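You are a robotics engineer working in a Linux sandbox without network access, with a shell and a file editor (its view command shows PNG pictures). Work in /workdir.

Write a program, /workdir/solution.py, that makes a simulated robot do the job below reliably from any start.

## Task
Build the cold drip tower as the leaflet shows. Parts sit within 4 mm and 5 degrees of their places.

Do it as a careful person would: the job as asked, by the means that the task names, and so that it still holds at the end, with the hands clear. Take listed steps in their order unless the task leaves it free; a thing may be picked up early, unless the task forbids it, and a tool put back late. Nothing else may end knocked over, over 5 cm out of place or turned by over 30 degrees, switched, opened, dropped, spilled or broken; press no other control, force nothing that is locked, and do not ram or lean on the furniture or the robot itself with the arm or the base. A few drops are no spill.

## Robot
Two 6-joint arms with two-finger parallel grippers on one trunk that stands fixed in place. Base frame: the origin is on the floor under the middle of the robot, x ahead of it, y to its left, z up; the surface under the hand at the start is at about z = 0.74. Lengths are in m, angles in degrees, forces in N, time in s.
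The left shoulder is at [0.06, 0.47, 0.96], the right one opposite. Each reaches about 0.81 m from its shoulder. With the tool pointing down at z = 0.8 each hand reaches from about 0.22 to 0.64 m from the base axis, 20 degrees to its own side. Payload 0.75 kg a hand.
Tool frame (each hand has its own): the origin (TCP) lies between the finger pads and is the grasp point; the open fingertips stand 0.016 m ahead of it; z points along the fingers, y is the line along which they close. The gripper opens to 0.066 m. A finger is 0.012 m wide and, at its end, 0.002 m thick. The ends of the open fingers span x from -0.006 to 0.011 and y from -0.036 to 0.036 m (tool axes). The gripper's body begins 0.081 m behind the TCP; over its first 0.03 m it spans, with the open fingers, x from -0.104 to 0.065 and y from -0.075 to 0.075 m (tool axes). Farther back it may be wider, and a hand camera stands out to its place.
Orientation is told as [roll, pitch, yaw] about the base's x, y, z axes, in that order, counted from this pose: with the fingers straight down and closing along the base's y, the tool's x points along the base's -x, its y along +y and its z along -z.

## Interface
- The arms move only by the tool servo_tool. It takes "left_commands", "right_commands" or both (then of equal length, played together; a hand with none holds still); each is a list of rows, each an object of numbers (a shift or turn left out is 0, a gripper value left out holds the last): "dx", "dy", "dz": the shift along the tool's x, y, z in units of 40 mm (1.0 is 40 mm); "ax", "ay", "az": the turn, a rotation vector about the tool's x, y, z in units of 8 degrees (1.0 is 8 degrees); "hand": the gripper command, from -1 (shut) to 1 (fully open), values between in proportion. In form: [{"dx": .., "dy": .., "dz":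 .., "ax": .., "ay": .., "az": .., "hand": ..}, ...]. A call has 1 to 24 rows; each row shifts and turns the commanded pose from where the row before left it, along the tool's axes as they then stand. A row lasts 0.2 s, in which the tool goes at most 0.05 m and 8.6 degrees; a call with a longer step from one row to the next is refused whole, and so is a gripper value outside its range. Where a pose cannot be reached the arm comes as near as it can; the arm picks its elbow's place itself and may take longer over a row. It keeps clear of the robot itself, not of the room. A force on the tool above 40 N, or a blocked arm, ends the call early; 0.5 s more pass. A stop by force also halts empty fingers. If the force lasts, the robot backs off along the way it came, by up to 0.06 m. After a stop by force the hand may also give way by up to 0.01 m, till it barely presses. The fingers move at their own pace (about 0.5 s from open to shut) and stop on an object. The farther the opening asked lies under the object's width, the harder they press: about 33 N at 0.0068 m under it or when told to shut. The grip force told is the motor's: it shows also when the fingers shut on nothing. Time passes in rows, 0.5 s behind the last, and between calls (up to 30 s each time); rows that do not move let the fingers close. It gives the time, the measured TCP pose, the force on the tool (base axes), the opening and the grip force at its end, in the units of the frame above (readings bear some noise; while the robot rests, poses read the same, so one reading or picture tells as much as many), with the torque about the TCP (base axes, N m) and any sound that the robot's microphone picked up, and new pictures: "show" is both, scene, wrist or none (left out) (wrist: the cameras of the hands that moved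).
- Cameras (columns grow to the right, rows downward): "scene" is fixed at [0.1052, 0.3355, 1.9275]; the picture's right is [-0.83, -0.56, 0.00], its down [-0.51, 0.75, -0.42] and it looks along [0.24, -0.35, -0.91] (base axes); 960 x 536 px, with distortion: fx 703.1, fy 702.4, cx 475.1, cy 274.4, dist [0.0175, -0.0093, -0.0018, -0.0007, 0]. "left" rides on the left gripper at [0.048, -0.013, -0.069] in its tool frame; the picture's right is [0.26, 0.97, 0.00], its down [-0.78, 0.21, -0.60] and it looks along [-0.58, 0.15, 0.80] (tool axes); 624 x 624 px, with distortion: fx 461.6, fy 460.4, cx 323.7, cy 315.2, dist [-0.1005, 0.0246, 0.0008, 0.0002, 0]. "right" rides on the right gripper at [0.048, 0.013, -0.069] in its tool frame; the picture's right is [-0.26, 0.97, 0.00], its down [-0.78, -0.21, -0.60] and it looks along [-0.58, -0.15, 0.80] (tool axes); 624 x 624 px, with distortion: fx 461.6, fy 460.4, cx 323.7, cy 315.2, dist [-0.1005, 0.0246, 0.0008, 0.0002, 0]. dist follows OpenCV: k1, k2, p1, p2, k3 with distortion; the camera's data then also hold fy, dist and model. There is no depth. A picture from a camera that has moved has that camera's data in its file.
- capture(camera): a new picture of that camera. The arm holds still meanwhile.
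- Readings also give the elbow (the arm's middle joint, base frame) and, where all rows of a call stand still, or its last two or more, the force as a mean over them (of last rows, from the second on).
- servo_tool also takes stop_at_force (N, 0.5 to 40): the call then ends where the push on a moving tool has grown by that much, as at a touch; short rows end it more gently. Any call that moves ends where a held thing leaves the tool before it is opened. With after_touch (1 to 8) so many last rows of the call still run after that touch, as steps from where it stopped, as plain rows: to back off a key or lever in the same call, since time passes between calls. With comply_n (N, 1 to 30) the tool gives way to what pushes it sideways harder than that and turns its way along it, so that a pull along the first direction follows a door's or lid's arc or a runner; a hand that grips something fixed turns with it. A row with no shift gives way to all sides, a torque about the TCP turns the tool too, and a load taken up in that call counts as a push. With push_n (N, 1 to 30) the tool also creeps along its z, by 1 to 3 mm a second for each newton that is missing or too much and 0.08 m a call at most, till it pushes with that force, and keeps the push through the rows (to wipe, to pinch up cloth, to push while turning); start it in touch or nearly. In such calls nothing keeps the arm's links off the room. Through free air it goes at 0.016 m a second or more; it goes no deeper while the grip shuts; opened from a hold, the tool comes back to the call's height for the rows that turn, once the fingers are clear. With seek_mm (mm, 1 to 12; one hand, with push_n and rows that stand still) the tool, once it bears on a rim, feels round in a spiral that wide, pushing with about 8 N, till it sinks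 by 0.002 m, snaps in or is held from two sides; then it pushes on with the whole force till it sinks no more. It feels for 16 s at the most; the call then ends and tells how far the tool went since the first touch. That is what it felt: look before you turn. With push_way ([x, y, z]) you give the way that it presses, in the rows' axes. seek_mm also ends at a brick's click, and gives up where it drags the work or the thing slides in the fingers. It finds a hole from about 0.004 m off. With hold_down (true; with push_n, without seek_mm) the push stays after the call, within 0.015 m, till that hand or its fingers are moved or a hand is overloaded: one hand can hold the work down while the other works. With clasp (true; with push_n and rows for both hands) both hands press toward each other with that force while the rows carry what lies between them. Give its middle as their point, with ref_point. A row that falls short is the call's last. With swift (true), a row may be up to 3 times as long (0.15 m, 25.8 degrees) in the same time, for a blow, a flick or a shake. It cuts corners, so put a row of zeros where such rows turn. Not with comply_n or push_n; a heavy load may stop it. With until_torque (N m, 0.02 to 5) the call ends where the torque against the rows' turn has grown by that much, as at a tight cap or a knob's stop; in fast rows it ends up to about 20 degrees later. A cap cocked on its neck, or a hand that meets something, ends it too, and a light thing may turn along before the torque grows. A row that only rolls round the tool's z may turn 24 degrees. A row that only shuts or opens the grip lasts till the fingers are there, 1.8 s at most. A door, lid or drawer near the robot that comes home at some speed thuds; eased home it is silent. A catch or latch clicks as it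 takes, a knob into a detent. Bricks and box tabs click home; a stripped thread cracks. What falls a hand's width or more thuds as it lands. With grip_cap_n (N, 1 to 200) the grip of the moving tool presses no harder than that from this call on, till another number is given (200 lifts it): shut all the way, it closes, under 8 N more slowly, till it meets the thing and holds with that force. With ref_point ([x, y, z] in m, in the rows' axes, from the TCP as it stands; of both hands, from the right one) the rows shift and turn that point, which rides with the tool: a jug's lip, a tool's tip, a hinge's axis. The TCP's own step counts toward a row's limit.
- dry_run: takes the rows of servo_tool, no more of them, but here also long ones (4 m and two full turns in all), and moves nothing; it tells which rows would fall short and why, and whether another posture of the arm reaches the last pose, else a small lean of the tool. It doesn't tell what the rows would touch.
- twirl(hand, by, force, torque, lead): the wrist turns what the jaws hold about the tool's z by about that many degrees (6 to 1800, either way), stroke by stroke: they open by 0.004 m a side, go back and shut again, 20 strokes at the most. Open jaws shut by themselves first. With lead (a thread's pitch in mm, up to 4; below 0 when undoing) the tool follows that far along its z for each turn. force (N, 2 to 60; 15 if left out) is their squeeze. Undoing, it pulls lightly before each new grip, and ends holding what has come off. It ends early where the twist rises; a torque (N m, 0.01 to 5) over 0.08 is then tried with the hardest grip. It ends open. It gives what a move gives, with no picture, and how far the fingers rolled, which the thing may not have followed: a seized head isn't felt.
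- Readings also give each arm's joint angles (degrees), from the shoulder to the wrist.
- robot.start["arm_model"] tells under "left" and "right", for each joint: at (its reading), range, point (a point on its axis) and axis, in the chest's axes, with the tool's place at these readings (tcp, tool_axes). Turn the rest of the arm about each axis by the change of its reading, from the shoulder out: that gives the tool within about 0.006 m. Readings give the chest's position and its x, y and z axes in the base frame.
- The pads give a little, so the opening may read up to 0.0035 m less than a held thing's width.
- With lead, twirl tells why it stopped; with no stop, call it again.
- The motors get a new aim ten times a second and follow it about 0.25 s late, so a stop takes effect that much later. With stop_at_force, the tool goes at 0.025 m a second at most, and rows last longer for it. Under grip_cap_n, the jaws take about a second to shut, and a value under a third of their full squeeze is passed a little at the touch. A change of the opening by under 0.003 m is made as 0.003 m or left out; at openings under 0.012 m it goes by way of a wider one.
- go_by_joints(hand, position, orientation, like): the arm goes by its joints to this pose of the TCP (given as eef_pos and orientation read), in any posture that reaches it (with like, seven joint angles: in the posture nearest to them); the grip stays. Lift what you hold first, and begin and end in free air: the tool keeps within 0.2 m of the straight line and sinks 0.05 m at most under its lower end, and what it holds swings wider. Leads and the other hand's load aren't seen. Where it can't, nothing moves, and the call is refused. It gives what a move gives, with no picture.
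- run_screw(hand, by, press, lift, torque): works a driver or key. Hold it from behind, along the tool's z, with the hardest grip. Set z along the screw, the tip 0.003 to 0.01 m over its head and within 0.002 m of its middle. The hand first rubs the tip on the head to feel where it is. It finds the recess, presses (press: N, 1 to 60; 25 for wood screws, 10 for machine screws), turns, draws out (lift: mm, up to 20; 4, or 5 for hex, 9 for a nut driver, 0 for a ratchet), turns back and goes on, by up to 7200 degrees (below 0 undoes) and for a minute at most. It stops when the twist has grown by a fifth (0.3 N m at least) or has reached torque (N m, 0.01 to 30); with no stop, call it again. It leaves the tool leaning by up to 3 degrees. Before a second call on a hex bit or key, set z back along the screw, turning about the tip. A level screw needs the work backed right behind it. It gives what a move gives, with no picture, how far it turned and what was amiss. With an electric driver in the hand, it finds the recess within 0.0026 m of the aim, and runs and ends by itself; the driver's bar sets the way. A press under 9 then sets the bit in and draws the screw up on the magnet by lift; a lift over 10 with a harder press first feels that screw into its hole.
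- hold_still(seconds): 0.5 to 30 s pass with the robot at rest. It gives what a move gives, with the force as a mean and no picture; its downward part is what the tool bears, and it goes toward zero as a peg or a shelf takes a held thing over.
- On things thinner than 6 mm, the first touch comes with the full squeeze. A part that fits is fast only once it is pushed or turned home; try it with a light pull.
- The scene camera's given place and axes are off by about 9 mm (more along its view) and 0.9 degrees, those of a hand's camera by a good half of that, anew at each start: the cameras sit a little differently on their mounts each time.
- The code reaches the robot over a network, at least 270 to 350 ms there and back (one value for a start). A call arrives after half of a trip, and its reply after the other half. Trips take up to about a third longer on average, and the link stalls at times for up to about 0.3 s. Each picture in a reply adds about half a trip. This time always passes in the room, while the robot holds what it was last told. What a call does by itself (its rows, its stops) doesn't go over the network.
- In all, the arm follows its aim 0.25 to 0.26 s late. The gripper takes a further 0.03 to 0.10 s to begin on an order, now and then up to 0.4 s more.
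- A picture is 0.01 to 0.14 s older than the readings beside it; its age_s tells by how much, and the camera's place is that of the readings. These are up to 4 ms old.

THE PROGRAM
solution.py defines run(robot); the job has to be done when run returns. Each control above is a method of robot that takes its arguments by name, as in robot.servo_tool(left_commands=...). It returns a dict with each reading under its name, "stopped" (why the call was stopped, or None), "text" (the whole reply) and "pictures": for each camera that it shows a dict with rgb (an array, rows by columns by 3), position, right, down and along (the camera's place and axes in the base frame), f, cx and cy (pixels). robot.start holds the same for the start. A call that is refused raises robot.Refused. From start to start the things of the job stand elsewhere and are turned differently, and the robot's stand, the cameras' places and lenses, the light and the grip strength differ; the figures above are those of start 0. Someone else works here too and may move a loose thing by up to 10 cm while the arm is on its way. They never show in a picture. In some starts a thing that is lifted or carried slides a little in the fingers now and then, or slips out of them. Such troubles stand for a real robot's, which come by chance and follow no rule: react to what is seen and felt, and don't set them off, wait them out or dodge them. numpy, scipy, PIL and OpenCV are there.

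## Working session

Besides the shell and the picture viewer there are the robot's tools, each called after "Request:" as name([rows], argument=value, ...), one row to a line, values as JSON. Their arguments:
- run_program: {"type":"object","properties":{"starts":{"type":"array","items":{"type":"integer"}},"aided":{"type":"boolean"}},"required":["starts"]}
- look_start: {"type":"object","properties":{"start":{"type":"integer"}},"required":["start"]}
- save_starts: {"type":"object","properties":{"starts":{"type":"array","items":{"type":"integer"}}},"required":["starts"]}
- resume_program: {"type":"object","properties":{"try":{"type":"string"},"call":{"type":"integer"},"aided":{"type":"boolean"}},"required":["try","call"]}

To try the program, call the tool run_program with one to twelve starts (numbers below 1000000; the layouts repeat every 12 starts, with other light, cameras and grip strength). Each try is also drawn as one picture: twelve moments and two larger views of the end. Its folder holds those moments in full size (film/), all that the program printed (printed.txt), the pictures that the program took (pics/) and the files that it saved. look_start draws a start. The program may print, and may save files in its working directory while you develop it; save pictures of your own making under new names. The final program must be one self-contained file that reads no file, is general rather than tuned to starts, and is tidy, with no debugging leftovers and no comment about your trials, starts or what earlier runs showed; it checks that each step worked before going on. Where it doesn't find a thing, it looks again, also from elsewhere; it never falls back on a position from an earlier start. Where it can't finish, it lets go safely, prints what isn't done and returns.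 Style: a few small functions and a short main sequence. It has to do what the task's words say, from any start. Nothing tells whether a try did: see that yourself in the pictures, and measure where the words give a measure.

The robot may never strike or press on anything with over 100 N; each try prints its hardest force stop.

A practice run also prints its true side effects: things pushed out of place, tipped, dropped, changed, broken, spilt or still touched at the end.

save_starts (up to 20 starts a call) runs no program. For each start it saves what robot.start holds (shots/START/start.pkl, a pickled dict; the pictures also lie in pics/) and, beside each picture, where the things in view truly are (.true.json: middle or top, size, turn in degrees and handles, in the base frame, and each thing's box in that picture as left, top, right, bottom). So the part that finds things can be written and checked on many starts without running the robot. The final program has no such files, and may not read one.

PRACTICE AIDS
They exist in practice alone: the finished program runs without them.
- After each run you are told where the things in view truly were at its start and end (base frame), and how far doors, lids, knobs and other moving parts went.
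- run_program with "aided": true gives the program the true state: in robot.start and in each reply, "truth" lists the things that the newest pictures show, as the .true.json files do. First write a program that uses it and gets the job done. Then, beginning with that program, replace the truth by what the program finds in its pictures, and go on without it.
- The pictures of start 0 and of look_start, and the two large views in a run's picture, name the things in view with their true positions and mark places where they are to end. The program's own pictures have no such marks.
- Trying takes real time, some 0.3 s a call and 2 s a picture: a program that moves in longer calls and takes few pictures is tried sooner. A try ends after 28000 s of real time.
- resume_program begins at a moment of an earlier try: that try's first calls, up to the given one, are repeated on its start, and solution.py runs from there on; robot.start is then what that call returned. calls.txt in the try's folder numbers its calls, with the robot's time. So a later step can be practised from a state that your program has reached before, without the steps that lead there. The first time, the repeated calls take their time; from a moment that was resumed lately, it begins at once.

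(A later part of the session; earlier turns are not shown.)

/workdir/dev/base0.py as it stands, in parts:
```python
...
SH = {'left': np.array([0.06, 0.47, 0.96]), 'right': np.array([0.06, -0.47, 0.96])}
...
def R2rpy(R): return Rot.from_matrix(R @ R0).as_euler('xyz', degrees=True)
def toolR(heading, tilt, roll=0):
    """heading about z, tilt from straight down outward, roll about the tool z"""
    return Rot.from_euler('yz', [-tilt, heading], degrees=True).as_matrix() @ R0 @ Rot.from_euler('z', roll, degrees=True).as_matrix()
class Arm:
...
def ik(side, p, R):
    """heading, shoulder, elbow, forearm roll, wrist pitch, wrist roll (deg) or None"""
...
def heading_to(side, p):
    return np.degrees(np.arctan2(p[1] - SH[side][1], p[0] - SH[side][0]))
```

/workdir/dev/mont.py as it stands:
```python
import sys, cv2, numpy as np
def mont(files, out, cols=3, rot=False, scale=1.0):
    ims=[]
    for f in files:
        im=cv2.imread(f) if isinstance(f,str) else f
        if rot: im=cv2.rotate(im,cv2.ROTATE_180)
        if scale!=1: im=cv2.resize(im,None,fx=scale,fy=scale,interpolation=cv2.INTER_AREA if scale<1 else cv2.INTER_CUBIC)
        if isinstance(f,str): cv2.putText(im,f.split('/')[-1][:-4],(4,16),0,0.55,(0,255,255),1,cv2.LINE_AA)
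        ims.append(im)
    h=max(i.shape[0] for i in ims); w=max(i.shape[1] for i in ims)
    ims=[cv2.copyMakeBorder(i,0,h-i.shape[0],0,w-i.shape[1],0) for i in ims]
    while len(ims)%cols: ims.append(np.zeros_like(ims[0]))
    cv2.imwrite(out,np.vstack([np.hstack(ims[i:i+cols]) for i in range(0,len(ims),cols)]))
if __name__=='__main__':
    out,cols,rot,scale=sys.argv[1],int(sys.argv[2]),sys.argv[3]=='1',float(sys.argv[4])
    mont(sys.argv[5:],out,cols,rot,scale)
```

```bash
cd /workdir; cut -c1-200 runs/004_start5/printed.txt | head -36; ls runs/004_start5; python3 -c "
import pickle,sys,cv2
sys.path.insert(0,'dev')
from mont import mont
L=pickle.load(open('runs/004_start5/log.pkl','rb'))
print([l[0] for l in L])
ims=[l[3]['rgb'][...,::-1].copy() for l in L]
mont(ims[:6],'v/a.png',3,True)
"
```

```text
skip tower base 0 -30 0.24000000000000002
right cmd [ 0.4279 -0.2394  0.9906] err mm [ 0.  -0.1  0. ] deg [-0.   0.  -0.1] F [3.5, 2.4, 1.8] open 0.0661 q [32.1, 16.3, 0.0, 81.6, 0.0, 83.4, 31.8] None
right cmd [ 0.4163 -0.1468  0.93  ] err mm [-1.5 -4.5  1.1] deg [-0.3  0.2 -0.8] F [-8.8, -9.6, -0.5] open 0.0661 q [41.9, 26.4, 0.0, 77.4, -0.1, 76.5, 2.9] None
right cmd [ 0.4163 -0.1468  0.8675] err mm [ 3.9 -0.4  5.6] deg [ 0.3 -0.5 -0.7] F [1.9, 0.1, 3.3] open 0.0661 q [41.9, 30.7, 0.0, 81.8, -0.2, 67.0, 2.9] None
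right cmd [ 0.3862 -0.1719  0.825 ] err mm [ 2.3 -1.6 -4.5] deg [-0.8  0.1 -0.2] F [8.8, 6.2, -4.6] open 0.0661 q [43.0, 19.5, 0.0, 117.7, -6.1, 18.6, 8.7] None
right cmd [ 0.3823 -0.177   0.7798] err mm [ 6.6  3.3 34. ] deg [-7.7  9.2 -0.3] F [0.3, 1.4, 1.4] open 0.0661 q [42.9, 19.5, 0.0, 124.1, -28.0, 3.9, 30.7] None
right cmd [ 0.3823 -0.177   0.93  ] err mm [24.1 23.3 13.7] deg [-8.9 10.4  0.3] F [1.0, -0.1, -5.8] open 0.0661 q [43.1, 7.4, 0.0, 109.3, -3.1, 32.1, 5.1] None
right cmd [ 0.3053 -0.2847  0.93  ] err mm [27.9 27.8 53.6] deg [-7.4  9.1  0.3] F [-10.0, -7.3, -1.5] open 0.0661 q [37.2, 26.6, 0.0, 76.7, 1.4, 118.5, 3.6] None
right cmd [ 0.3053 -0.2847  0.9052] err mm [25.8 25.9 57.4] deg [-7.2  8.7  0.2] F [0.9, 1.7, 3.9] open 0.0661 q [37.2, 26.8, 0.0, 80.2, 1.3, 114.2, 3.6] None
right cmd [ 0.2704 -0.3117  0.869 ] err mm [22.6 19.1 62.6] deg [-8.   9.7 -0. ] F [7.9, 5.0, -0.4] open 0.0661 q [37.6, 1.4, 0.0, 114.7, -0.5, 76.5, 3.9] None
right cmd [ 0.2475 -0.3271  0.8392] err mm [18.  14.6 70.6] deg [-7.9  9.4 -0.1] F [7.5, 2.6, 0.2] open 0.0661 q [39.5, -18.6, 0.0, 140.6, -3.7, 45.5, 7.8] None
right cmd [ 0.2471 -0.3292  0.8068] err mm [13.2 10.1 72.2] deg [-8.1  9.1 -0.3] F [7.5, 2.5, -1.3] open 0.0661 q [41.4, -24.4, 0.0, 159.2, -23.9, 13.9, 28.8] None
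right cmd [ 0.2471 -0.3292  0.93  ] err mm [28.8 25.6 60.7] deg [-8.3  9.7 -0.1] F [-2.3, 3.2, -5.4] open 0.0661 q [41.6, -34.7, 0.0, 140.4, -7.9, 42.7, 11.5] None
right cmd [ 0.4285 -0.2627  0.93  ] err mm [10.  19.9 32.8] deg [-4.4  3.6  1. ] F [-17.3, -11.1, -3.1] open 0.0661 q [31.0, 45.9, 0.0, 44.2, -0.1, 125.2, 3.6] None
right cmd [ 0.4285 -0.2627  0.9082] err mm [10.  19.6 31.3] deg [-4.3  3.5  0.9] F [7.7, 5.6, 1.8] open 0.0661 q [31.0, 46.1, 0.0, 48.2, -0.1, 121.0, 3.6] None
right cmd [ 0.3907 -0.2854  0.872 ] err mm [ 9.1 13.4 32.4] deg [-4.5  4.2  0.6] F [10.7, 6.0, 0.0] open 0.0661 q [31.1, 16.5, 0.0, 98.6, -1.9, 70.8, 4.2] None
right cmd [ 0.3661 -0.2979  0.8422] err mm [ 7.7 10.9 37.1] deg [-4.9  3.9  0.2] F [8.0, 4.0, -2.6] open 0.0661 q [32.5, 1.4, 0.0, 128.1, -7.7, 31.8, 10.5] None
right cmd [ 0.3655 -0.2999  0.8098] err mm [ 8.2 10.5 51.1] deg [-6.6  8.2 -0.1] F [3.7, 1.5, 0.0] open 0.0661 q [32.6, 0.5, 0.0, 141.0, -50.2, 6.3, 53.3] None
right cmd [ 0.3655 -0.2999  0.93  ] err mm [20.6 20.3 37.6] deg [-7.2  9.3 -0.2] F [-0.4, -0.6, -5.6] open 0.0661 q [33.0, -11.5, 0.0, 127.5, -9.8, 31.2, 12.1] None
right cmd [ 0.4914 -0.3725  0.93  ] err mm [ 6.5 34.4 35.7] deg [-3.6  0.7  2.6] F [-19.9, -6.0, -4.1] open 0.0661 q [17.1, 47.9, 0.0, 38.5, -0.9, 125.2, 4.5] None
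right cmd [ 0.4914 -0.3725  0.8682] err mm [ 8.2 31.6 37.6] deg [-3.4  0.4  2.5] F [1.9, 1.6, 2.8] open 0.0661 q [16.7, 48.4, 0.0, 48.9, -0.9, 113.9, 4.5] None
right cmd [ 0.4487 -0.3835  0.832 ] err mm [ 7.5 22.7 31.9] deg [-3.9  1.3  2. ] F [11.2, 2.2, -2.6] open 0.0661 q [17.1, 20.9, 0.0, 100.4, -3.9, 61.2, 6.5] None
right cmd [ 0.4216 -0.3885  0.8022] err mm [ 7.2 20.3 35.4] deg [-4.   1.3  1.9] F [9.1, 0.1, -3.6] open 0.0661 q [18.4, 9.4, 0.0, 129.2, -17.1, 19.7, 20.2] None
skip flask lid 0 45 0.17
skip white filter 0 -30 0.2
right cmd [ 0.4216 -0.3885  0.93  ] err mm [ 4.7 26.8 30.1] deg [-4.2  1.9  1.6] F [0.3, -1.0, -5.4] open 0.0661 q [19.8, -5.1, 0.0, 118.6, -9.0, 45.1, 12.0] None
right cmd [ 0.562  -0.3887  0.93  ] err mm [ 4.2 36.5 34.8] deg [-3.9  0.9  2.3] F [-14.5, -3.2, -2.5] open 0.0661 q [14.5, 36.4, 0.0, 54.0, -3.6, 91.5, 4.5] None
right cmd [ 0.562  -0.3887  0.851 ] err mm [ 7.6 32.4 40.2] deg [-3.6  0.5  2.6] F [2.7, 1.9, 3.9] open 0.0661 q [13.9, 38.6, 0.0, 64.2, -3.5, 78.4, 4.5] None
right cmd [ 0.5347 -0.3923  0.8212] err mm [ 6.5 25.1 29.9] deg [-4.1  1.7  2.1] F [11.4, 1.3, -3.6] open 0.0661 q [14.1, 23.3, 0.0, 102.8, -9.8, 31.9, 11.0] None
right cmd [ 0.5334 -0.394   0.7888] err mm [ 7.7 25.  42.9] deg [-4.5  6.4  1.6] F [8.1, 2.2, -2.9] open 0.0661 q [14.2, 22.8, 0.0, 115.7, -56.3, 6.9, 57.6] None
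right cmd [ 0.5334 -0.394   0.93  ] err mm [18.8 33.9 30.4] deg [-4.8  7.5  1.6] F [-0.1, -0.8, -5.4] open 0.0661 q [15.1, 10.4, 0.0, 104.1, -13.0, 29.6, 13.7] None
right cmd [ 0.3469 -0.409   0.93  ] err mm [24.6 30.5 66.2] deg [-4.4  5.5  2. ] F [-6.6, -3.1, -0.1] open 0.0661 q [16.1, 18.3, 0.0, 84.9, 0.5, 113.1, 6.5] None
right cmd [ 0.3469 -0.409   0.8912] err mm [21.8 30.  68.1] deg [-4.3  5.4  1.9] F [2.2, 0.3, 3.8] open 0.0661 q [16.1, 19.8, 0.0, 90.0, 0.6, 106.4, 6.4] None
right cmd [ 0.3039 -0.4186  0.855 ] err mm [18.4 24.2 69.9] deg [-4.6  6.1  1.8] F [9.1, 0.8, -0.4] open 0.0661 q [17.9, -5.0, 0.0, 123.1, -2.7, 69.2, 8.5] None
right cmd [ 0.2766 -0.4227  0.8252] err mm [15.2 20.4 75.5] deg [-4.4  5.9  1.7] F [7.8, -0.2, 1.1] open 0.0661 q [21.8, -24.0, 0.0, 148.1, -10.6, 38.9, 17.9] None
right cmd [ 0.2754 -0.4245  0.7928] err mm [13.8 17.8 78.3] deg [-4.2  4.9  1.6] F [2.1, -0.6, 1.7] open 0.0661 q [25.7, -26.0, 0.0, 166.2, -81.7, 12.4, 91.4] None
calls.txt
film
film.png
log.pkl
pics
printed.txt
solution.py
['tower base', 'tower base', 'tower base', 'glass carafe', 'glass carafe', 'glass carafe', 'glass carafe', 'water flask', 'water flask', 'water flask', 'water flask', 'flask lid', 'flask lid', 'flask lid', 'white filter', 'white filter', 'white filter', 'grounds chamber', 'grounds chamber', 'grounds chamber', 'grounds chamber', 'shelf', 'shelf', 'shelf', 'pillar', 'pillar', 'pillar']
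```

View /workdir/v/a.png

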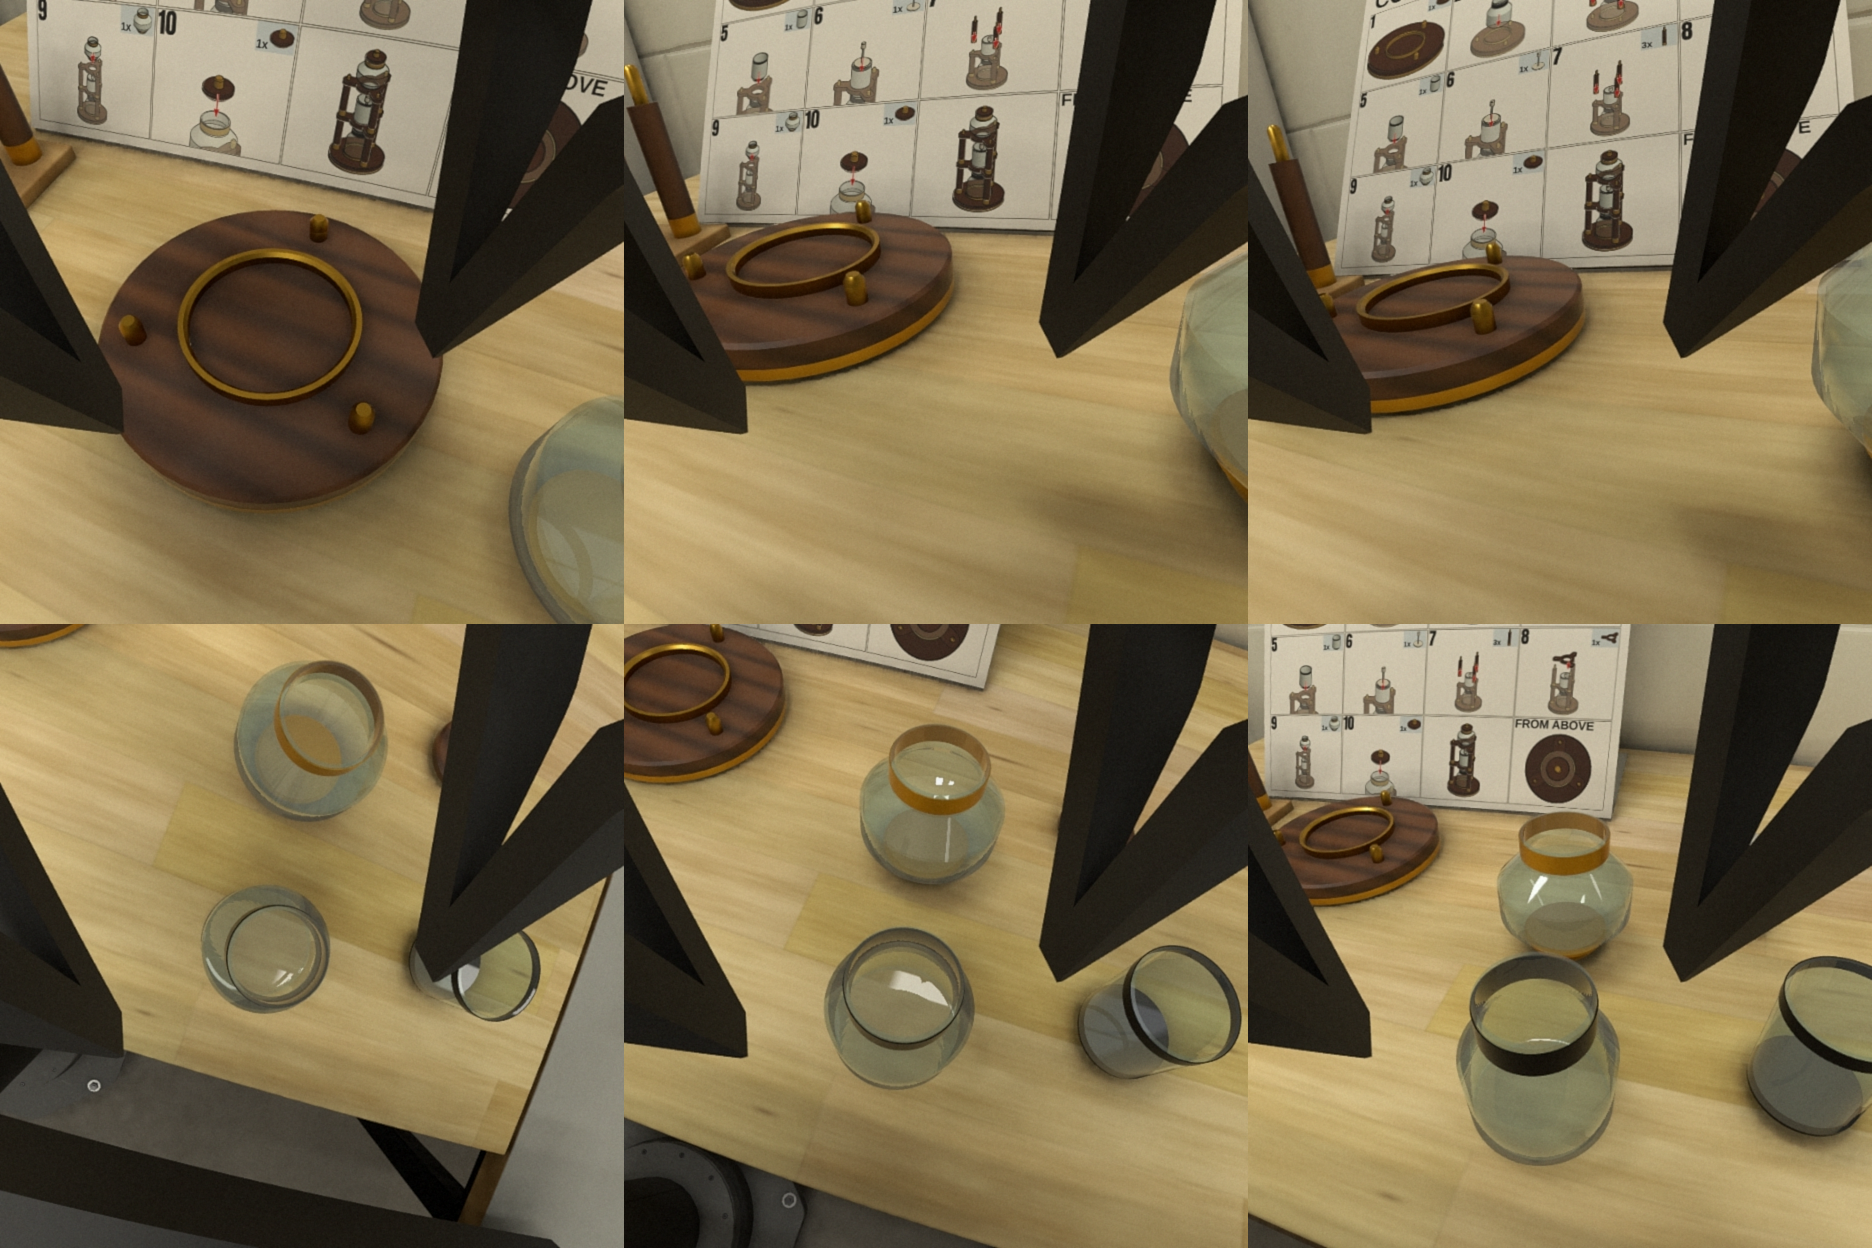

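```bash
cd /workdir; python3 -c "
import pickle,sys,cv2
sys.path.insert(0,'dev')
from mont import mont
L=pickle.load(open('runs/004_start5/log.pkl','rb'))
ims=[l[3]['rgb'][...,::-1].copy() for l in L]
mont([ims[i] for i in (6,10,13,16,19,20)],'v/a.png',3,True)
mont([ims[i] for i in (21,22,23,24,25,26)],'v/b.png',3,True)
"
```

```text
(no output)
```

View /workdir/v/a.png

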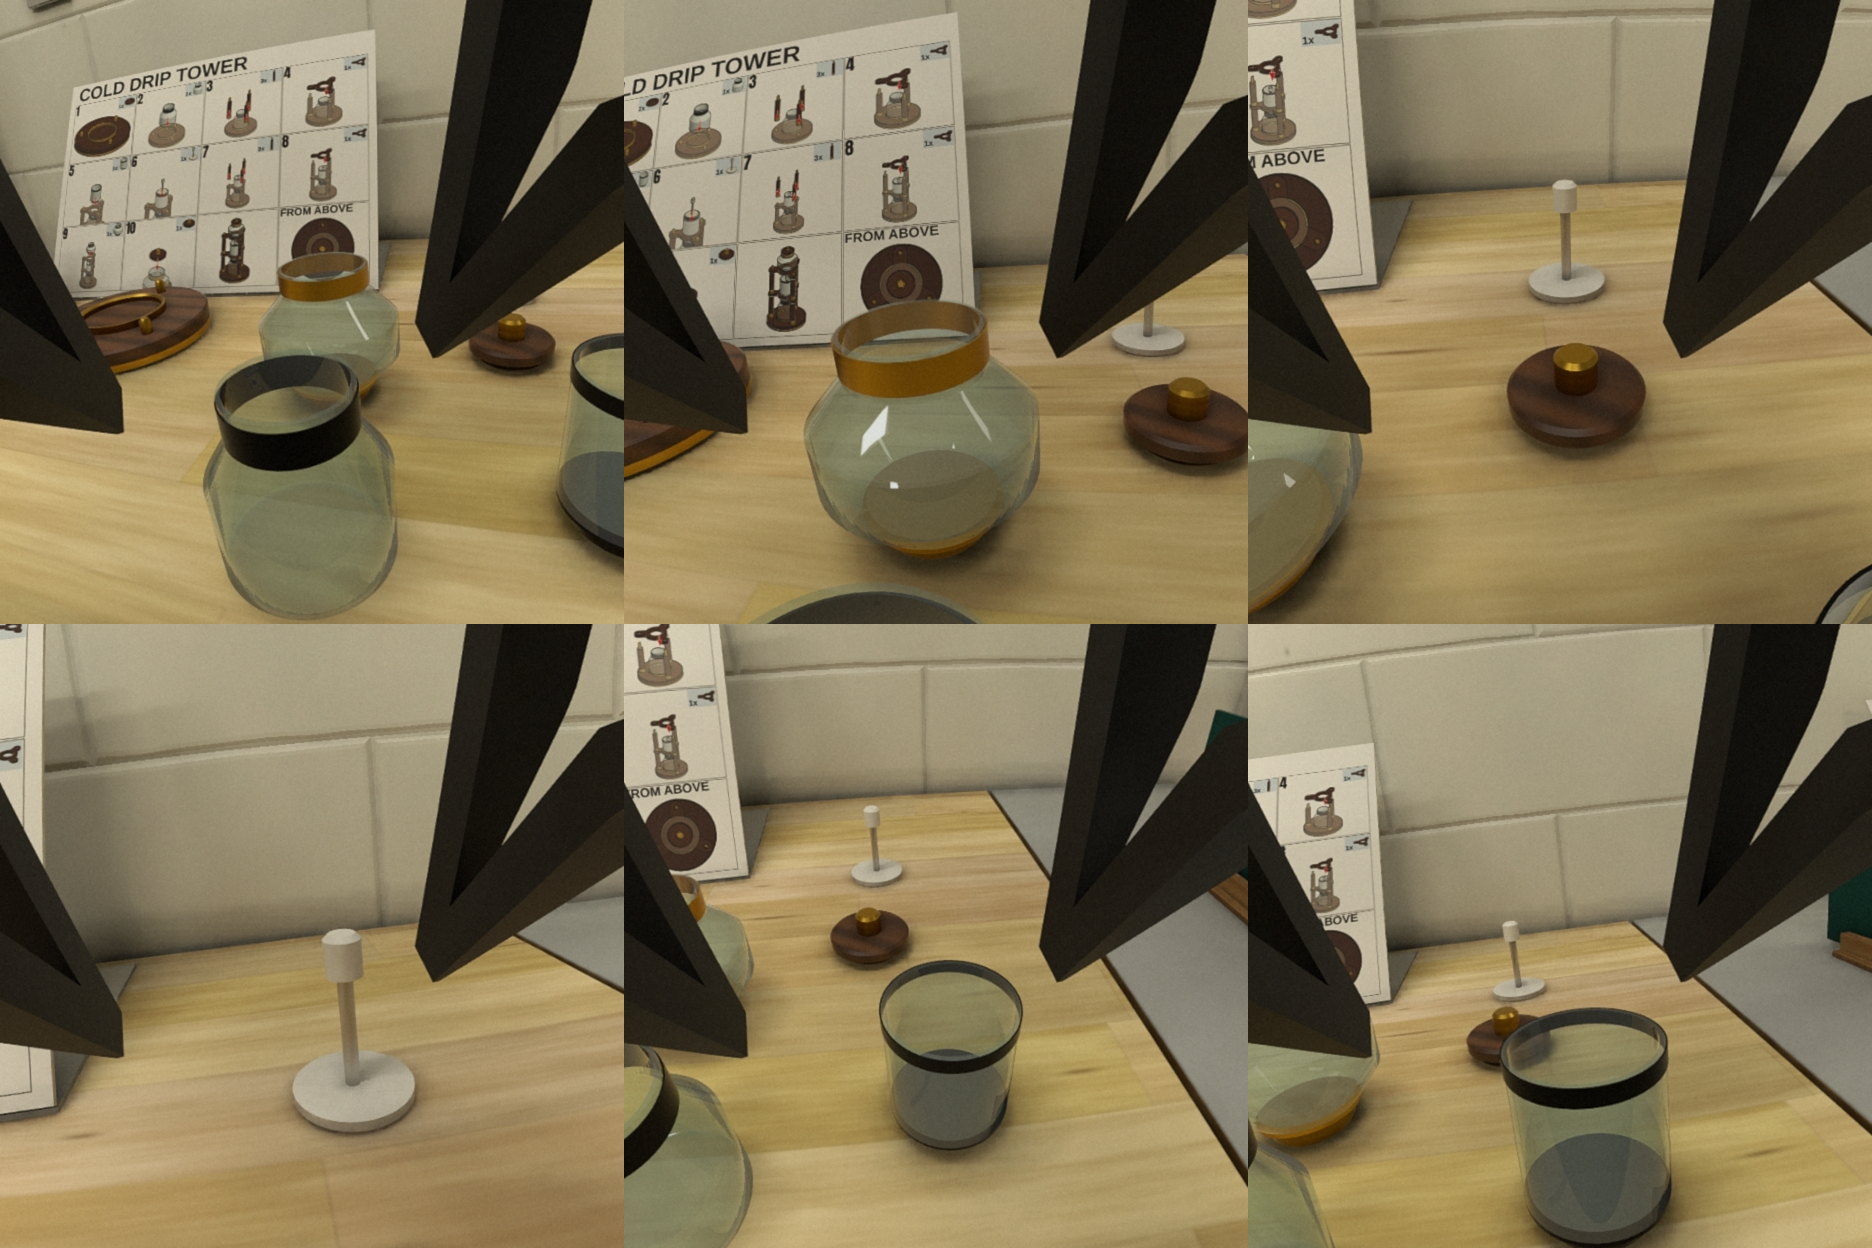

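View /workdir/v/b.png

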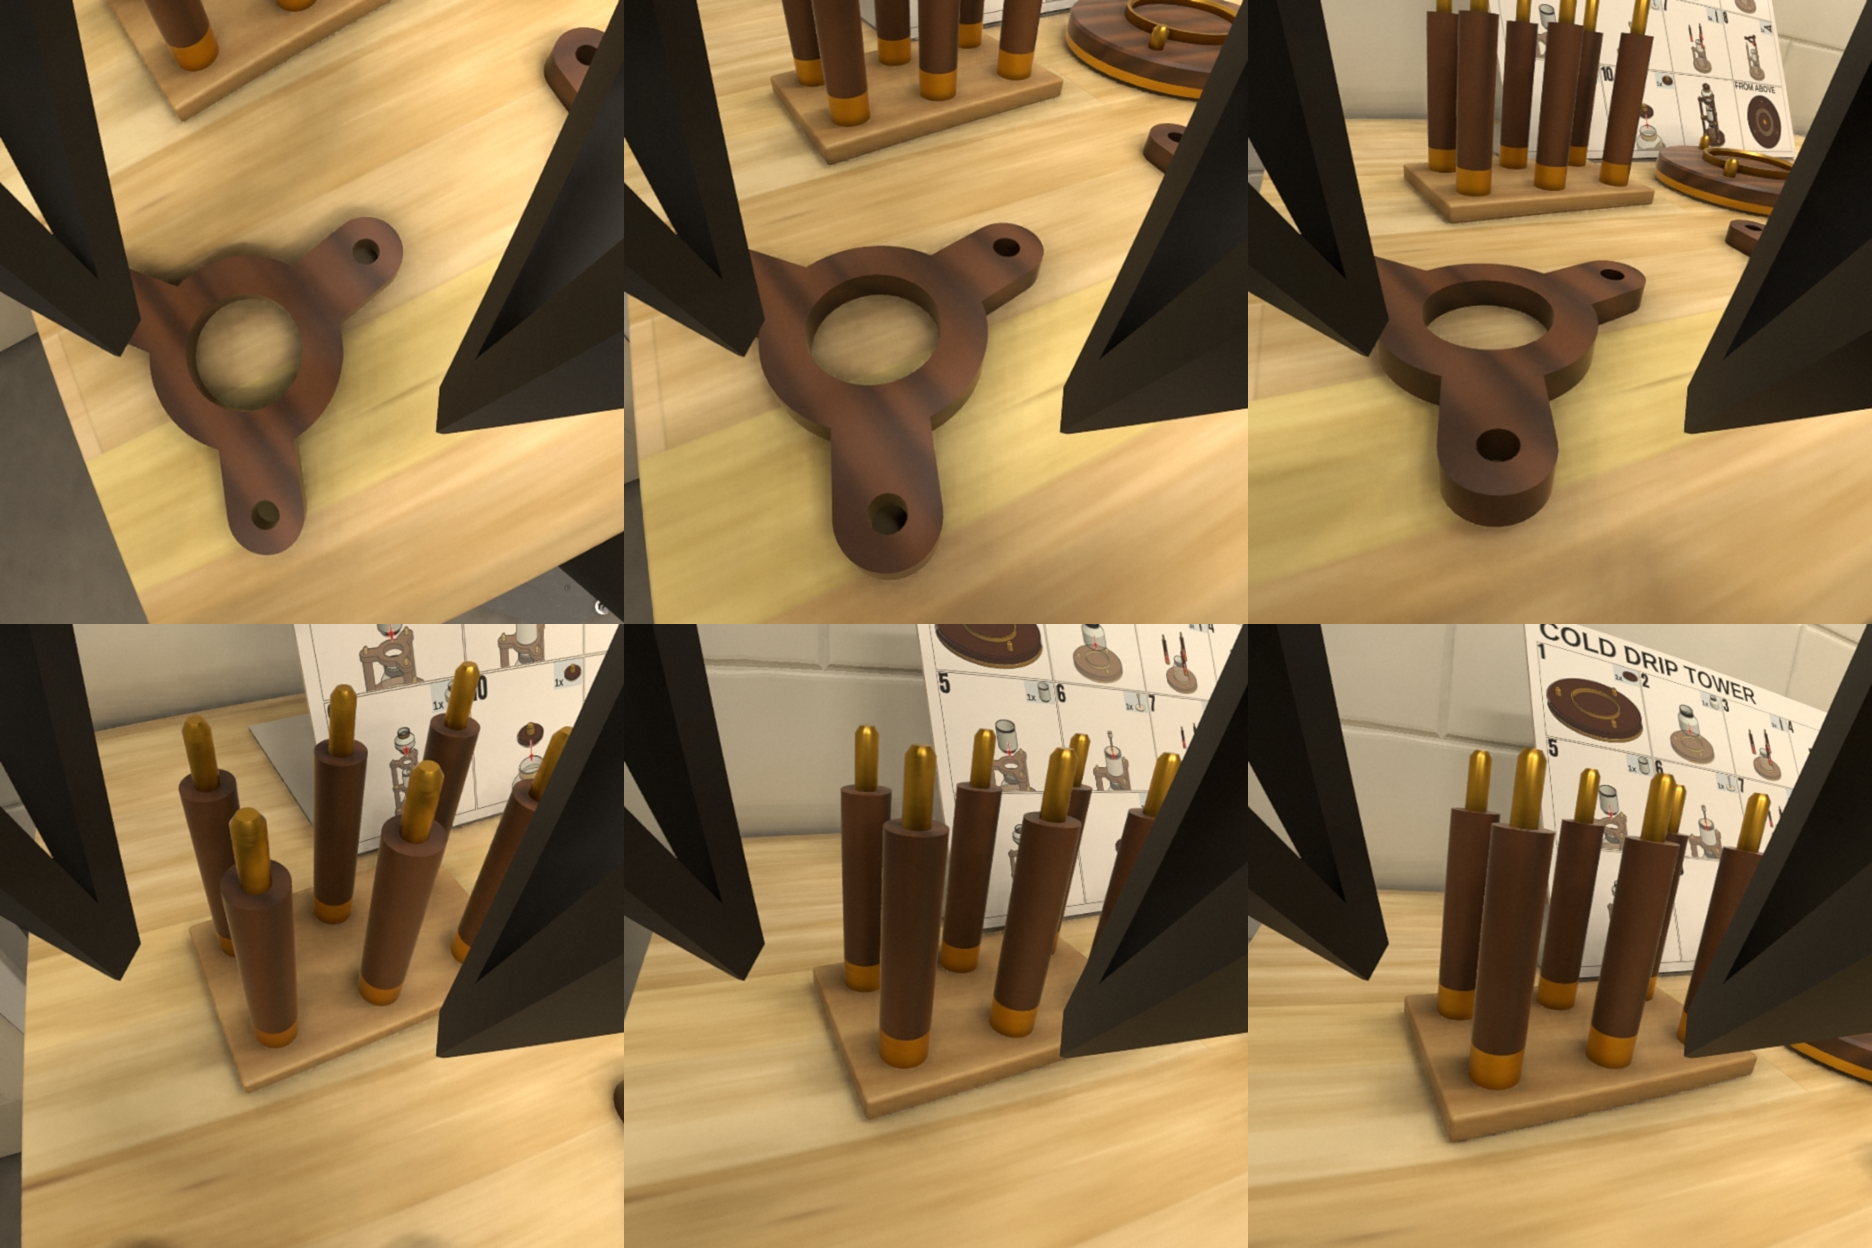

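```bash
cd /workdir
cat dev/base0.py > solution.py; cat >> solution.py <<'EOF'
def run(robot):
    rng = np.random.default_rng(1)
    log = []
    base = [np.array(t['centre']) for t in robot.start['truth'] if t['name'] == 'tower base'][0]
    for side in ('right', 'left'):
        a = Arm(robot, side)
        n = 0
        while n < 22:
            dh, tilt, dist, roll = rng.uniform(-45, 45), rng.uniform(-15, 35), rng.uniform(0.22, 0.36), rng.uniform(-40, 40)
            if n >= 18: roll = rng.choice([-1, 1]) * rng.uniform(100, 165); tilt = rng.uniform(20, 60)
            R = toolR(heading_to(side, base) + dh, tilt, roll)
            c = np.array([0.048, 0.013 if side == 'right' else -0.013, -0.069])
            p = base - R @ (c - c / np.linalg.norm(c) * dist)
            q = ik(side, p, R)
            if q is None or p[2] < 0.90 or p[0] < 0.25 or abs(q[4]) < 12 or abs(q[5]) > 170 or p[0] > 0.55: continue
            if side == 'left' and p[2] < 0.93: continue
            n += 1
            like = [q[0] * (1 if side == 'right' else -1), q[1], 0, q[2], q[3], q[4], q[5] * (1 if side == 'right' else -1)]
            try:
                r = robot.go_by_joints(hand=side, position=p.tolist(), orientation=R2rpy(R).tolist(), like=[float(x) for x in like])
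            except robot.Refused as e:
                print('refused', e); continue
            r0 = {k: v for k, v in r.items() if k != 'pictures'}
            r = robot.servo_tool(**{side + '_commands': [{'dx': 0.}] * 3}, show='wrist')
            for t in r['truth']:
                if t['name'] == 'tower base': base = np.array(t['centre'])
            print(side, r['time'], np.round(like, 1), np.round(np.array(r[side + '_joint angles']) - like, 1), r['stopped'])
            log.append(dict(side=side, p=p, R=R, r0=r0, r={k: v for k, v in r.items() if k != 'pictures'}, pic=r['pictures'][side]))
        robot.go_by_joints(hand=side, position=[0.33, SH[side][1], 1.05], orientation=[0, 0, 0])
    pickle.dump(log, open('log.pkl', 'wb'))
EOF
```

```text
(no output)
```

Request:
run_program(starts=[7,1], aided=true)

```text
start 7: the program ran to its end; ended at 162 s after 90 calls; force stops 0; side effects: none; picture: runs/005_start7/film.png
truly, at the start (base frame, m): tower base middle [0.464, 0.02, 0.758], turned -108.0 degrees; walnut pillar middle [0.493, 0.337, 0.815], turned 105.0 degrees; walnut pillar middle [0.507, 0.283, 0.815], turned 105.0 degrees; walnut pillar middle [0.521, 0.229, 0.815], turned 105.0 degrees; walnut pillar middle [0.547, 0.351, 0.815], turned 105.0 degrees; walnut pillar middle [0.561, 0.297, 0.815], turned 105.0 degrees; walnut pillar middle [0.575, 0.243, 0.815], turned 105.0 degrees; walnut shelf middle [0.356, 0.215, 0.746], turned -90.0 degrees; walnut shelf middle [0.325, 0.366, 0.746], turned 178.0 degrees; glass carafe middle [0.303, -0.017, 0.782], turned -2.0 degrees; grounds chamber middle [0.284, -0.156, 0.778], turned 71.0 degrees; white filter middle [0.41, -0.169, 0.774], turned -30.0 degrees; water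 flask middle [0.481, -0.29, 0.785], turned -5.0 degrees; flask lid middle [0.611, -0.258, 0.755], turned -116.0 degrees; peg board middle [0.534, 0.29, 0.751], turned -75.0 degrees
truly, at the end (base frame, m): tower base middle [0.464, 0.02, 0.758], turned -108.0 degrees; walnut pillar middle [0.493, 0.337, 0.815], turned 105.0 degrees; walnut pillar middle [0.507, 0.283, 0.815], turned 105.0 degrees; walnut pillar middle [0.521, 0.229, 0.815], turned 105.0 degrees; walnut pillar middle [0.547, 0.351, 0.815], turned 105.0 degrees; walnut pillar middle [0.561, 0.297, 0.815], turned 105.0 degrees; walnut pillar middle [0.575, 0.243, 0.815], turned 105.0 degrees; walnut shelf middle [0.356, 0.215, 0.746], turned -90.0 degrees; walnut shelf middle [0.325, 0.366, 0.746], turned 178.0 degrees; glass carafe middle [0.303, -0.017, 0.782], turned -2.0 degrees; grounds chamber middle [0.284, -0.156, 0.778], turned 71.0 degrees; white filter middle [0.41, -0.169, 0.774], turned -30.0 degrees; water flask middle [0.481, -0.29, 0.785], turned -5.0 degrees; flask lid middle [0.611, -0.258, 0.755], turned -116.0 degrees; roast sign middle [0.495, -0.565, 0.813], turned 0.0 degrees; black-labelled bean jar middle [0.415, -0.645, 0.775], turned -90.0 degrees
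2  2.1  0.   0.1  0.2  0.4 -0. ] None
right 66.5 [ 60.9  17.1   0.  105.2 -67.1  38.4 -57. ] [ 0.2  1.6  0.   0.2  0.2 -0.  -0. ] None
right 71.8 [ 35.8  14.5   0.  122.1 -88.  -42.4 157.7] [ 0.4  1.5  0.   0.1 -0.1  0.6 -0.2] None
right 77.5 [ 39.4  17.8   0.   88.5  -5.4  52.2 -90.3] [-0.2  0.4  0.   1.  -0.4 -0.2  0.6] None
left 82.9 [ 59.4  37.8   0.   46.9   2.1 103.1  24.8] [ 0.   0.6  0.   1.  -4.2 -0.2  0.3] None
left 85.8 [48.5 34.7  0.  54.6 -3.3 98.6 -3.7] [0.  2.2 0.  0.1 6.3 0.1 0.6] None
left 88.7 [ 48.6  43.1   0.   38.3  -6.6 109.2   7.1] [-0.1  0.3  0.   1.5 13.  -0.5 -0.6] None
left 91.8 [ 46.8  44.6   0.   44.6   4.1 100.  -35.3] [ 0.1  0.7  0.  -0.1 -8.1  0.2  0.2] None
left 95.2 [58.4 21.2  0.  77.6  0.1 78.7 27.8] [-0.2  1.7  0.   0.3 -0.3 -0.1 -0.2] None
left 98.4 [ 53.4  40.    0.   45.7  -5.2 100.7  25.5] [ 0.3  0.5  0.   1.1 10.1 -0.1  0.3] None
left 101.4 [56.7 27.9  0.  72.3  0.5 78.9 25.2] [-0.3  2.1  0.  -0.1 -0.7  0.4  0. ] None
left 105.0 [ 43.4  42.7   0.   37.4   5.3 108.8 -51.1] [  0.2   0.7   0.    1.  -10.5  -0.1   0.4] None
left 108.2 [50.9 41.4  0.  49.5 -0.7 97.6  1. ] [-0.3  2.   0.   0.3  1.3  0.1 -0.3] None
left 111.7 [56.  11.   0.  98.2 -0.5 60.6 18.6] [-0.2  1.7  0.  -0.   0.9  0.4 -0.2] None
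left 114.6 [63.8 23.9  0.  81.3  5.8 67.4 49.1] [ -0.2   0.5   0.    0.9 -11.4   0.2  -0.4] None
left 118.2 [ 43.5  17.2   0.   86.7  -0.1  72.7 -34. ] [ 0.3  2.   0.  -0.2 -0.   0.3  0.2] None
left 121.9 [ 62.   44.3   0.   36.1  -1.1 100.5  58.4] [-0.2  0.3  0.   1.5  2.2 -0.4 -0.5] None
left 125.0 [55.6 35.5  0.  54.  -0.8 96.4 20.4] [ 0.1  2.3  0.  -0.3  1.7  0.1  0.3] None
left 128.4 [ 44.3  48.8   0.   37.7   4.2 101.9 -51.3] [ 0.2  0.4  0.   1.5 -8.3 -0.6  0.4] None
left 131.6 [ 41.3  29.8   0.   69.2   0.2  82.  -48.7] [ 0.4  2.1  0.   0.  -0.7  0.1 -0.3] None
left 134.8 [52.4 21.8  0.  79.9 -0.2 77.4  3.8] [-0.2  2.   0.  -0.1  0.3  0.1 -0.2] None
left 138.0 [ 48.7  41.7   0.   48.2   0.7  99.5 -14.3] [ 0.3  0.6  0.   1.  -1.5 -0.   0.4] None
left 142.6 [  54.2   44.5    0.    34.3   17.6   75.7 -168. ] [ -0.3   0.7   0.    0.8 -35.1   0.2   0.2] None
left 149.2 [ 60.6   8.1   0.  105.5  21.3  19.3 153.8] [ -0.3   1.6   0.    0.  -42.4   0.4  -0.3] None
left 155.8 [  79.6   28.3    0.    87.    62.6   48.6 -162.7] [  -0.4    0.6    0.     0.8 -124.7    0.    -0. ] None
left 158.7 [  65.6   21.5    0.    92.2   51.    34.1 -156.3] [-2.000e-01  1.900e+00  0.000e+00  1.000e-01 -1.021e+02  1.000e-01
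 -4.000e-01] None

start 1: the program ran to its end; ended at 169 s after 90 calls; force stops 0; side effects: none; picture: runs/005_start1/film.png
truly, at the start (base frame, m): tower base middle [0.405, -0.064, 0.758], turned -94.0 degrees; walnut pillar middle [0.391, 0.287, 0.815], turned 86.0 degrees; walnut pillar middle [0.387, 0.231, 0.815], turned 86.0 degrees; walnut pillar middle [0.383, 0.175, 0.815], turned 86.0 degrees; walnut pillar middle [0.447, 0.282, 0.815], turned 86.0 degrees; walnut pillar middle [0.443, 0.227, 0.815], turned 86.0 degrees; walnut pillar middle [0.438, 0.171, 0.815], turned 86.0 degrees; walnut shelf middle [0.27, 0.119, 0.746], turned -91.0 degrees; walnut shelf middle [0.248, 0.294, 0.746], turned -30.0 degrees; glass carafe middle [0.225, -0.265, 0.782], turned -79.0 degrees; grounds chamber middle [0.21, -0.038, 0.778], turned 33.0 degrees; white filter middle [0.339, -0.369, 0.774], turned 124.0 degrees; water flask middle [0.431, -0.244, 0.785], turned 28.0 degrees; flask lid middle [0.518, -0.402, 0.755], turned -158.0 degrees; roast sign middle [0.395, -0.665, 0.813], turned 0.0 degrees; peg board middle [0.415, 0.229, 0.751], turned -94.0 degrees
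truly, at the end (base frame, m): tower base middle [0.405, -0.064, 0.758], turned -94.0 degrees; walnut pillar middle [0.391, 0.287, 0.815], turned 86.0 degrees; walnut pillar middle [0.387, 0.231, 0.815], turned 86.0 degrees; walnut pillar middle [0.383, 0.175, 0.815], turned 86.0 degrees; walnut pillar middle [0.447, 0.282, 0.815], turned 86.0 degrees; walnut pillar middle [0.443, 0.227, 0.815], turned 86.0 degrees; walnut pillar middle [0.438, 0.171, 0.815], turned 86.0 degrees; walnut shelf middle [0.27, 0.119, 0.746], turned -91.0 degrees; walnut shelf middle [0.248, 0.294, 0.746], turned -30.0 degrees; glass carafe middle [0.225, -0.265, 0.782], turned -79.0 degrees; grounds chamber middle [0.21, -0.038, 0.778], turned 33.0 degrees; white filter middle [0.339, -0.369, 0.774], turned 124.0 degrees; water flask middle [0.431, -0.244, 0.785], turned 28.0 degrees; flask lid middle [0.518, -0.402, 0.755], turned -158.0 degrees; roast sign middle [0.395, -0.665, 0.813], turned 0.0 degrees; sign holder middle [0.395, -0.665, 0.751], turned 0.0 degrees
 0.  -0.1 -0.   0.2  0.2] None
right 66.8 [ 64.    4.9   0.  117.1  -8.4  20.5 113.4] [-0.4  1.4  0.  -0.1  0.5  0.4 -1. ] None
right 70.9 [ 11.4  23.8   0.  100.9  65.4  50.8 134.6] [ 0.2  0.4  0.   1.  -0.5  0.  -0.3] None
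right 77.3 [  63.4   11.6    0.    91.5  -32.4   46.5 -157.3] [-0.3  1.7  0.   1.   0.1  0.   0.2] None
right 81.0 [  23.9   28.9    0.    74.9   22.    62.3 -161.8] [ 0.1  0.4  0.   1.2 -0.4 -0.2  0.2] None
left 88.0 [ 49.   21.5   0.   79.5  -2.6  74.7 -43.1] [0.3 0.6 0.  0.2 5.  0.2 0.2] None
left 91.5 [ 48.3  48.7   0.   36.9   1.   95.3 -71.2] [ 0.2  0.4  0.   1.4 -2.2 -0.4  0.6] None
left 94.6 [ 50.3  33.    0.   60.1   0.4  87.7 -47.4] [-0.2  2.   0.   0.2 -0.9  0.  -0.4] None
left 98.3 [67.2 38.2  0.  49.  -0.6 93.8 34. ] [-0.   0.5  0.   1.   1.2 -0.2 -0.4] None
left 101.5 [60.  46.1  0.  42.5  1.6 97.4 -5.1] [ 0.1  0.7  0.   0.8 -3.2  0.1  0.5] None
left 104.8 [68.9 39.3  0.  54.2  1.6 82.8 47.5] [-0.   2.   0.   0.5 -3.1 -0.2 -0.3] None
left 108.0 [63.7 25.9  0.  77.6  0.1 70.7 16.5] [ 0.1  1.8  0.   0.3 -0.1  0.1  0.1] None
left 111.2 [ 54.8  18.    0.   86.2   0.3  69.6 -25.7] [ 0.1  1.8  0.   0.  -0.7  0.2  0.6] None
left 114.7 [ 64.3  40.1   0.   43.9   2.1 102.3   9.1] [-0.1  0.6  0.   1.1 -4.2 -0.3 -0.4] None
left 117.7 [64.7 29.9  0.  62.4  0.  88.3 17. ] [-0.2  1.7  0.   0.6 -0.  -0.2 -0.5] None
left 120.6 [68.6 32.4  0.  61.6  0.8 83.  37.8] [-0.1  0.4  0.   1.  -1.6 -0.2 -0.4] None
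left 123.8 [62.  38.1  0.  51.7  4.1 95.5 -4.7] [-0.   0.7  0.   0.7 -8.   0.1  0.2] None
left 126.7 [60.2 33.2  0.  60.9  0.5 88.  -2.5] [ 0.2  2.1  0.  -0.  -1.2  0.3 -0.4] None
left 129.5 [60.9 31.4  0.  68.6  0.5 78.7  2.4] [-0.3  2.1  0.   0.  -1.1  0.2 -0.7] None
left 133.3 [ 43.2  46.8   0.   33.8  -1.   98.6 -84.3] [ 0.1  0.3  0.   1.4  1.8 -0.5  0.5] None
left 137.7 [68.  53.2  0.  27.6  0.  99.2 51.4] [-0.1  1.1  0.  -0.1  0.1  0.7 -0.3] None
left 141.5 [ 53.8  19.1   0.   85.7  -3.6  69.4 -21.5] [ 0.1  1.6  0.   0.4  7.2 -0.1  0. ] None
left 144.6 [ 45.5  15.6   0.   95.3  -6.2  57.2 -55.2] [ 0.2  1.8  0.  -0.1 12.   0.4  0.7] None
left 150.1 [ 77.7  57.7   0.   29.2  35.9  72.5 169.9] [ -0.2   0.9   0.    0.8 -71.5  -0.1  -0.2] None
left 154.1 [ 54.2  24.7   0.   82.4 -30.8  39.9  90.9] [ 0.3  2.1  0.   0.  61.3  0.4  0.4] None
left 159.9 [  41.2   25.9    0.    73.6  -11.5   47.1 -157.7] [ 0.3  0.9  0.   1.  22.7  0.   0.6] None
left 166.1 [ 50.9  43.2   0.   40.9 -23.3  69.9 119.9] [-0.2  0.7  0.   0.7 46.1  0.1 -0.4] None
```

```bash
cd /workdir; python3 -c "
import pickle,sys,cv2
sys.path.insert(0,'dev')
from mont import mont
L=pickle.load(open('runs/004_start5/log.pkl','rb'))
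ims=[cv2.rotate(l[3]['rgb'][...,::-1].copy(),cv2.ROTATE_180) for l in L]
g=lambda im:(255*(im/255.)**0.7).astype('uint8')
a=cv2.resize(g(ims[1][180:400,40:350]),None,fx=3,fy=3,interpolation=cv2.INTER_CUBIC)
b=cv2.resize(g(ims[0][200:420,120:430]),None,fx=3,fy=3,interpolation=cv2.INTER_CUBIC)
mont([a,b],'v/a.png',2)
"
```

```text
(no output)
```

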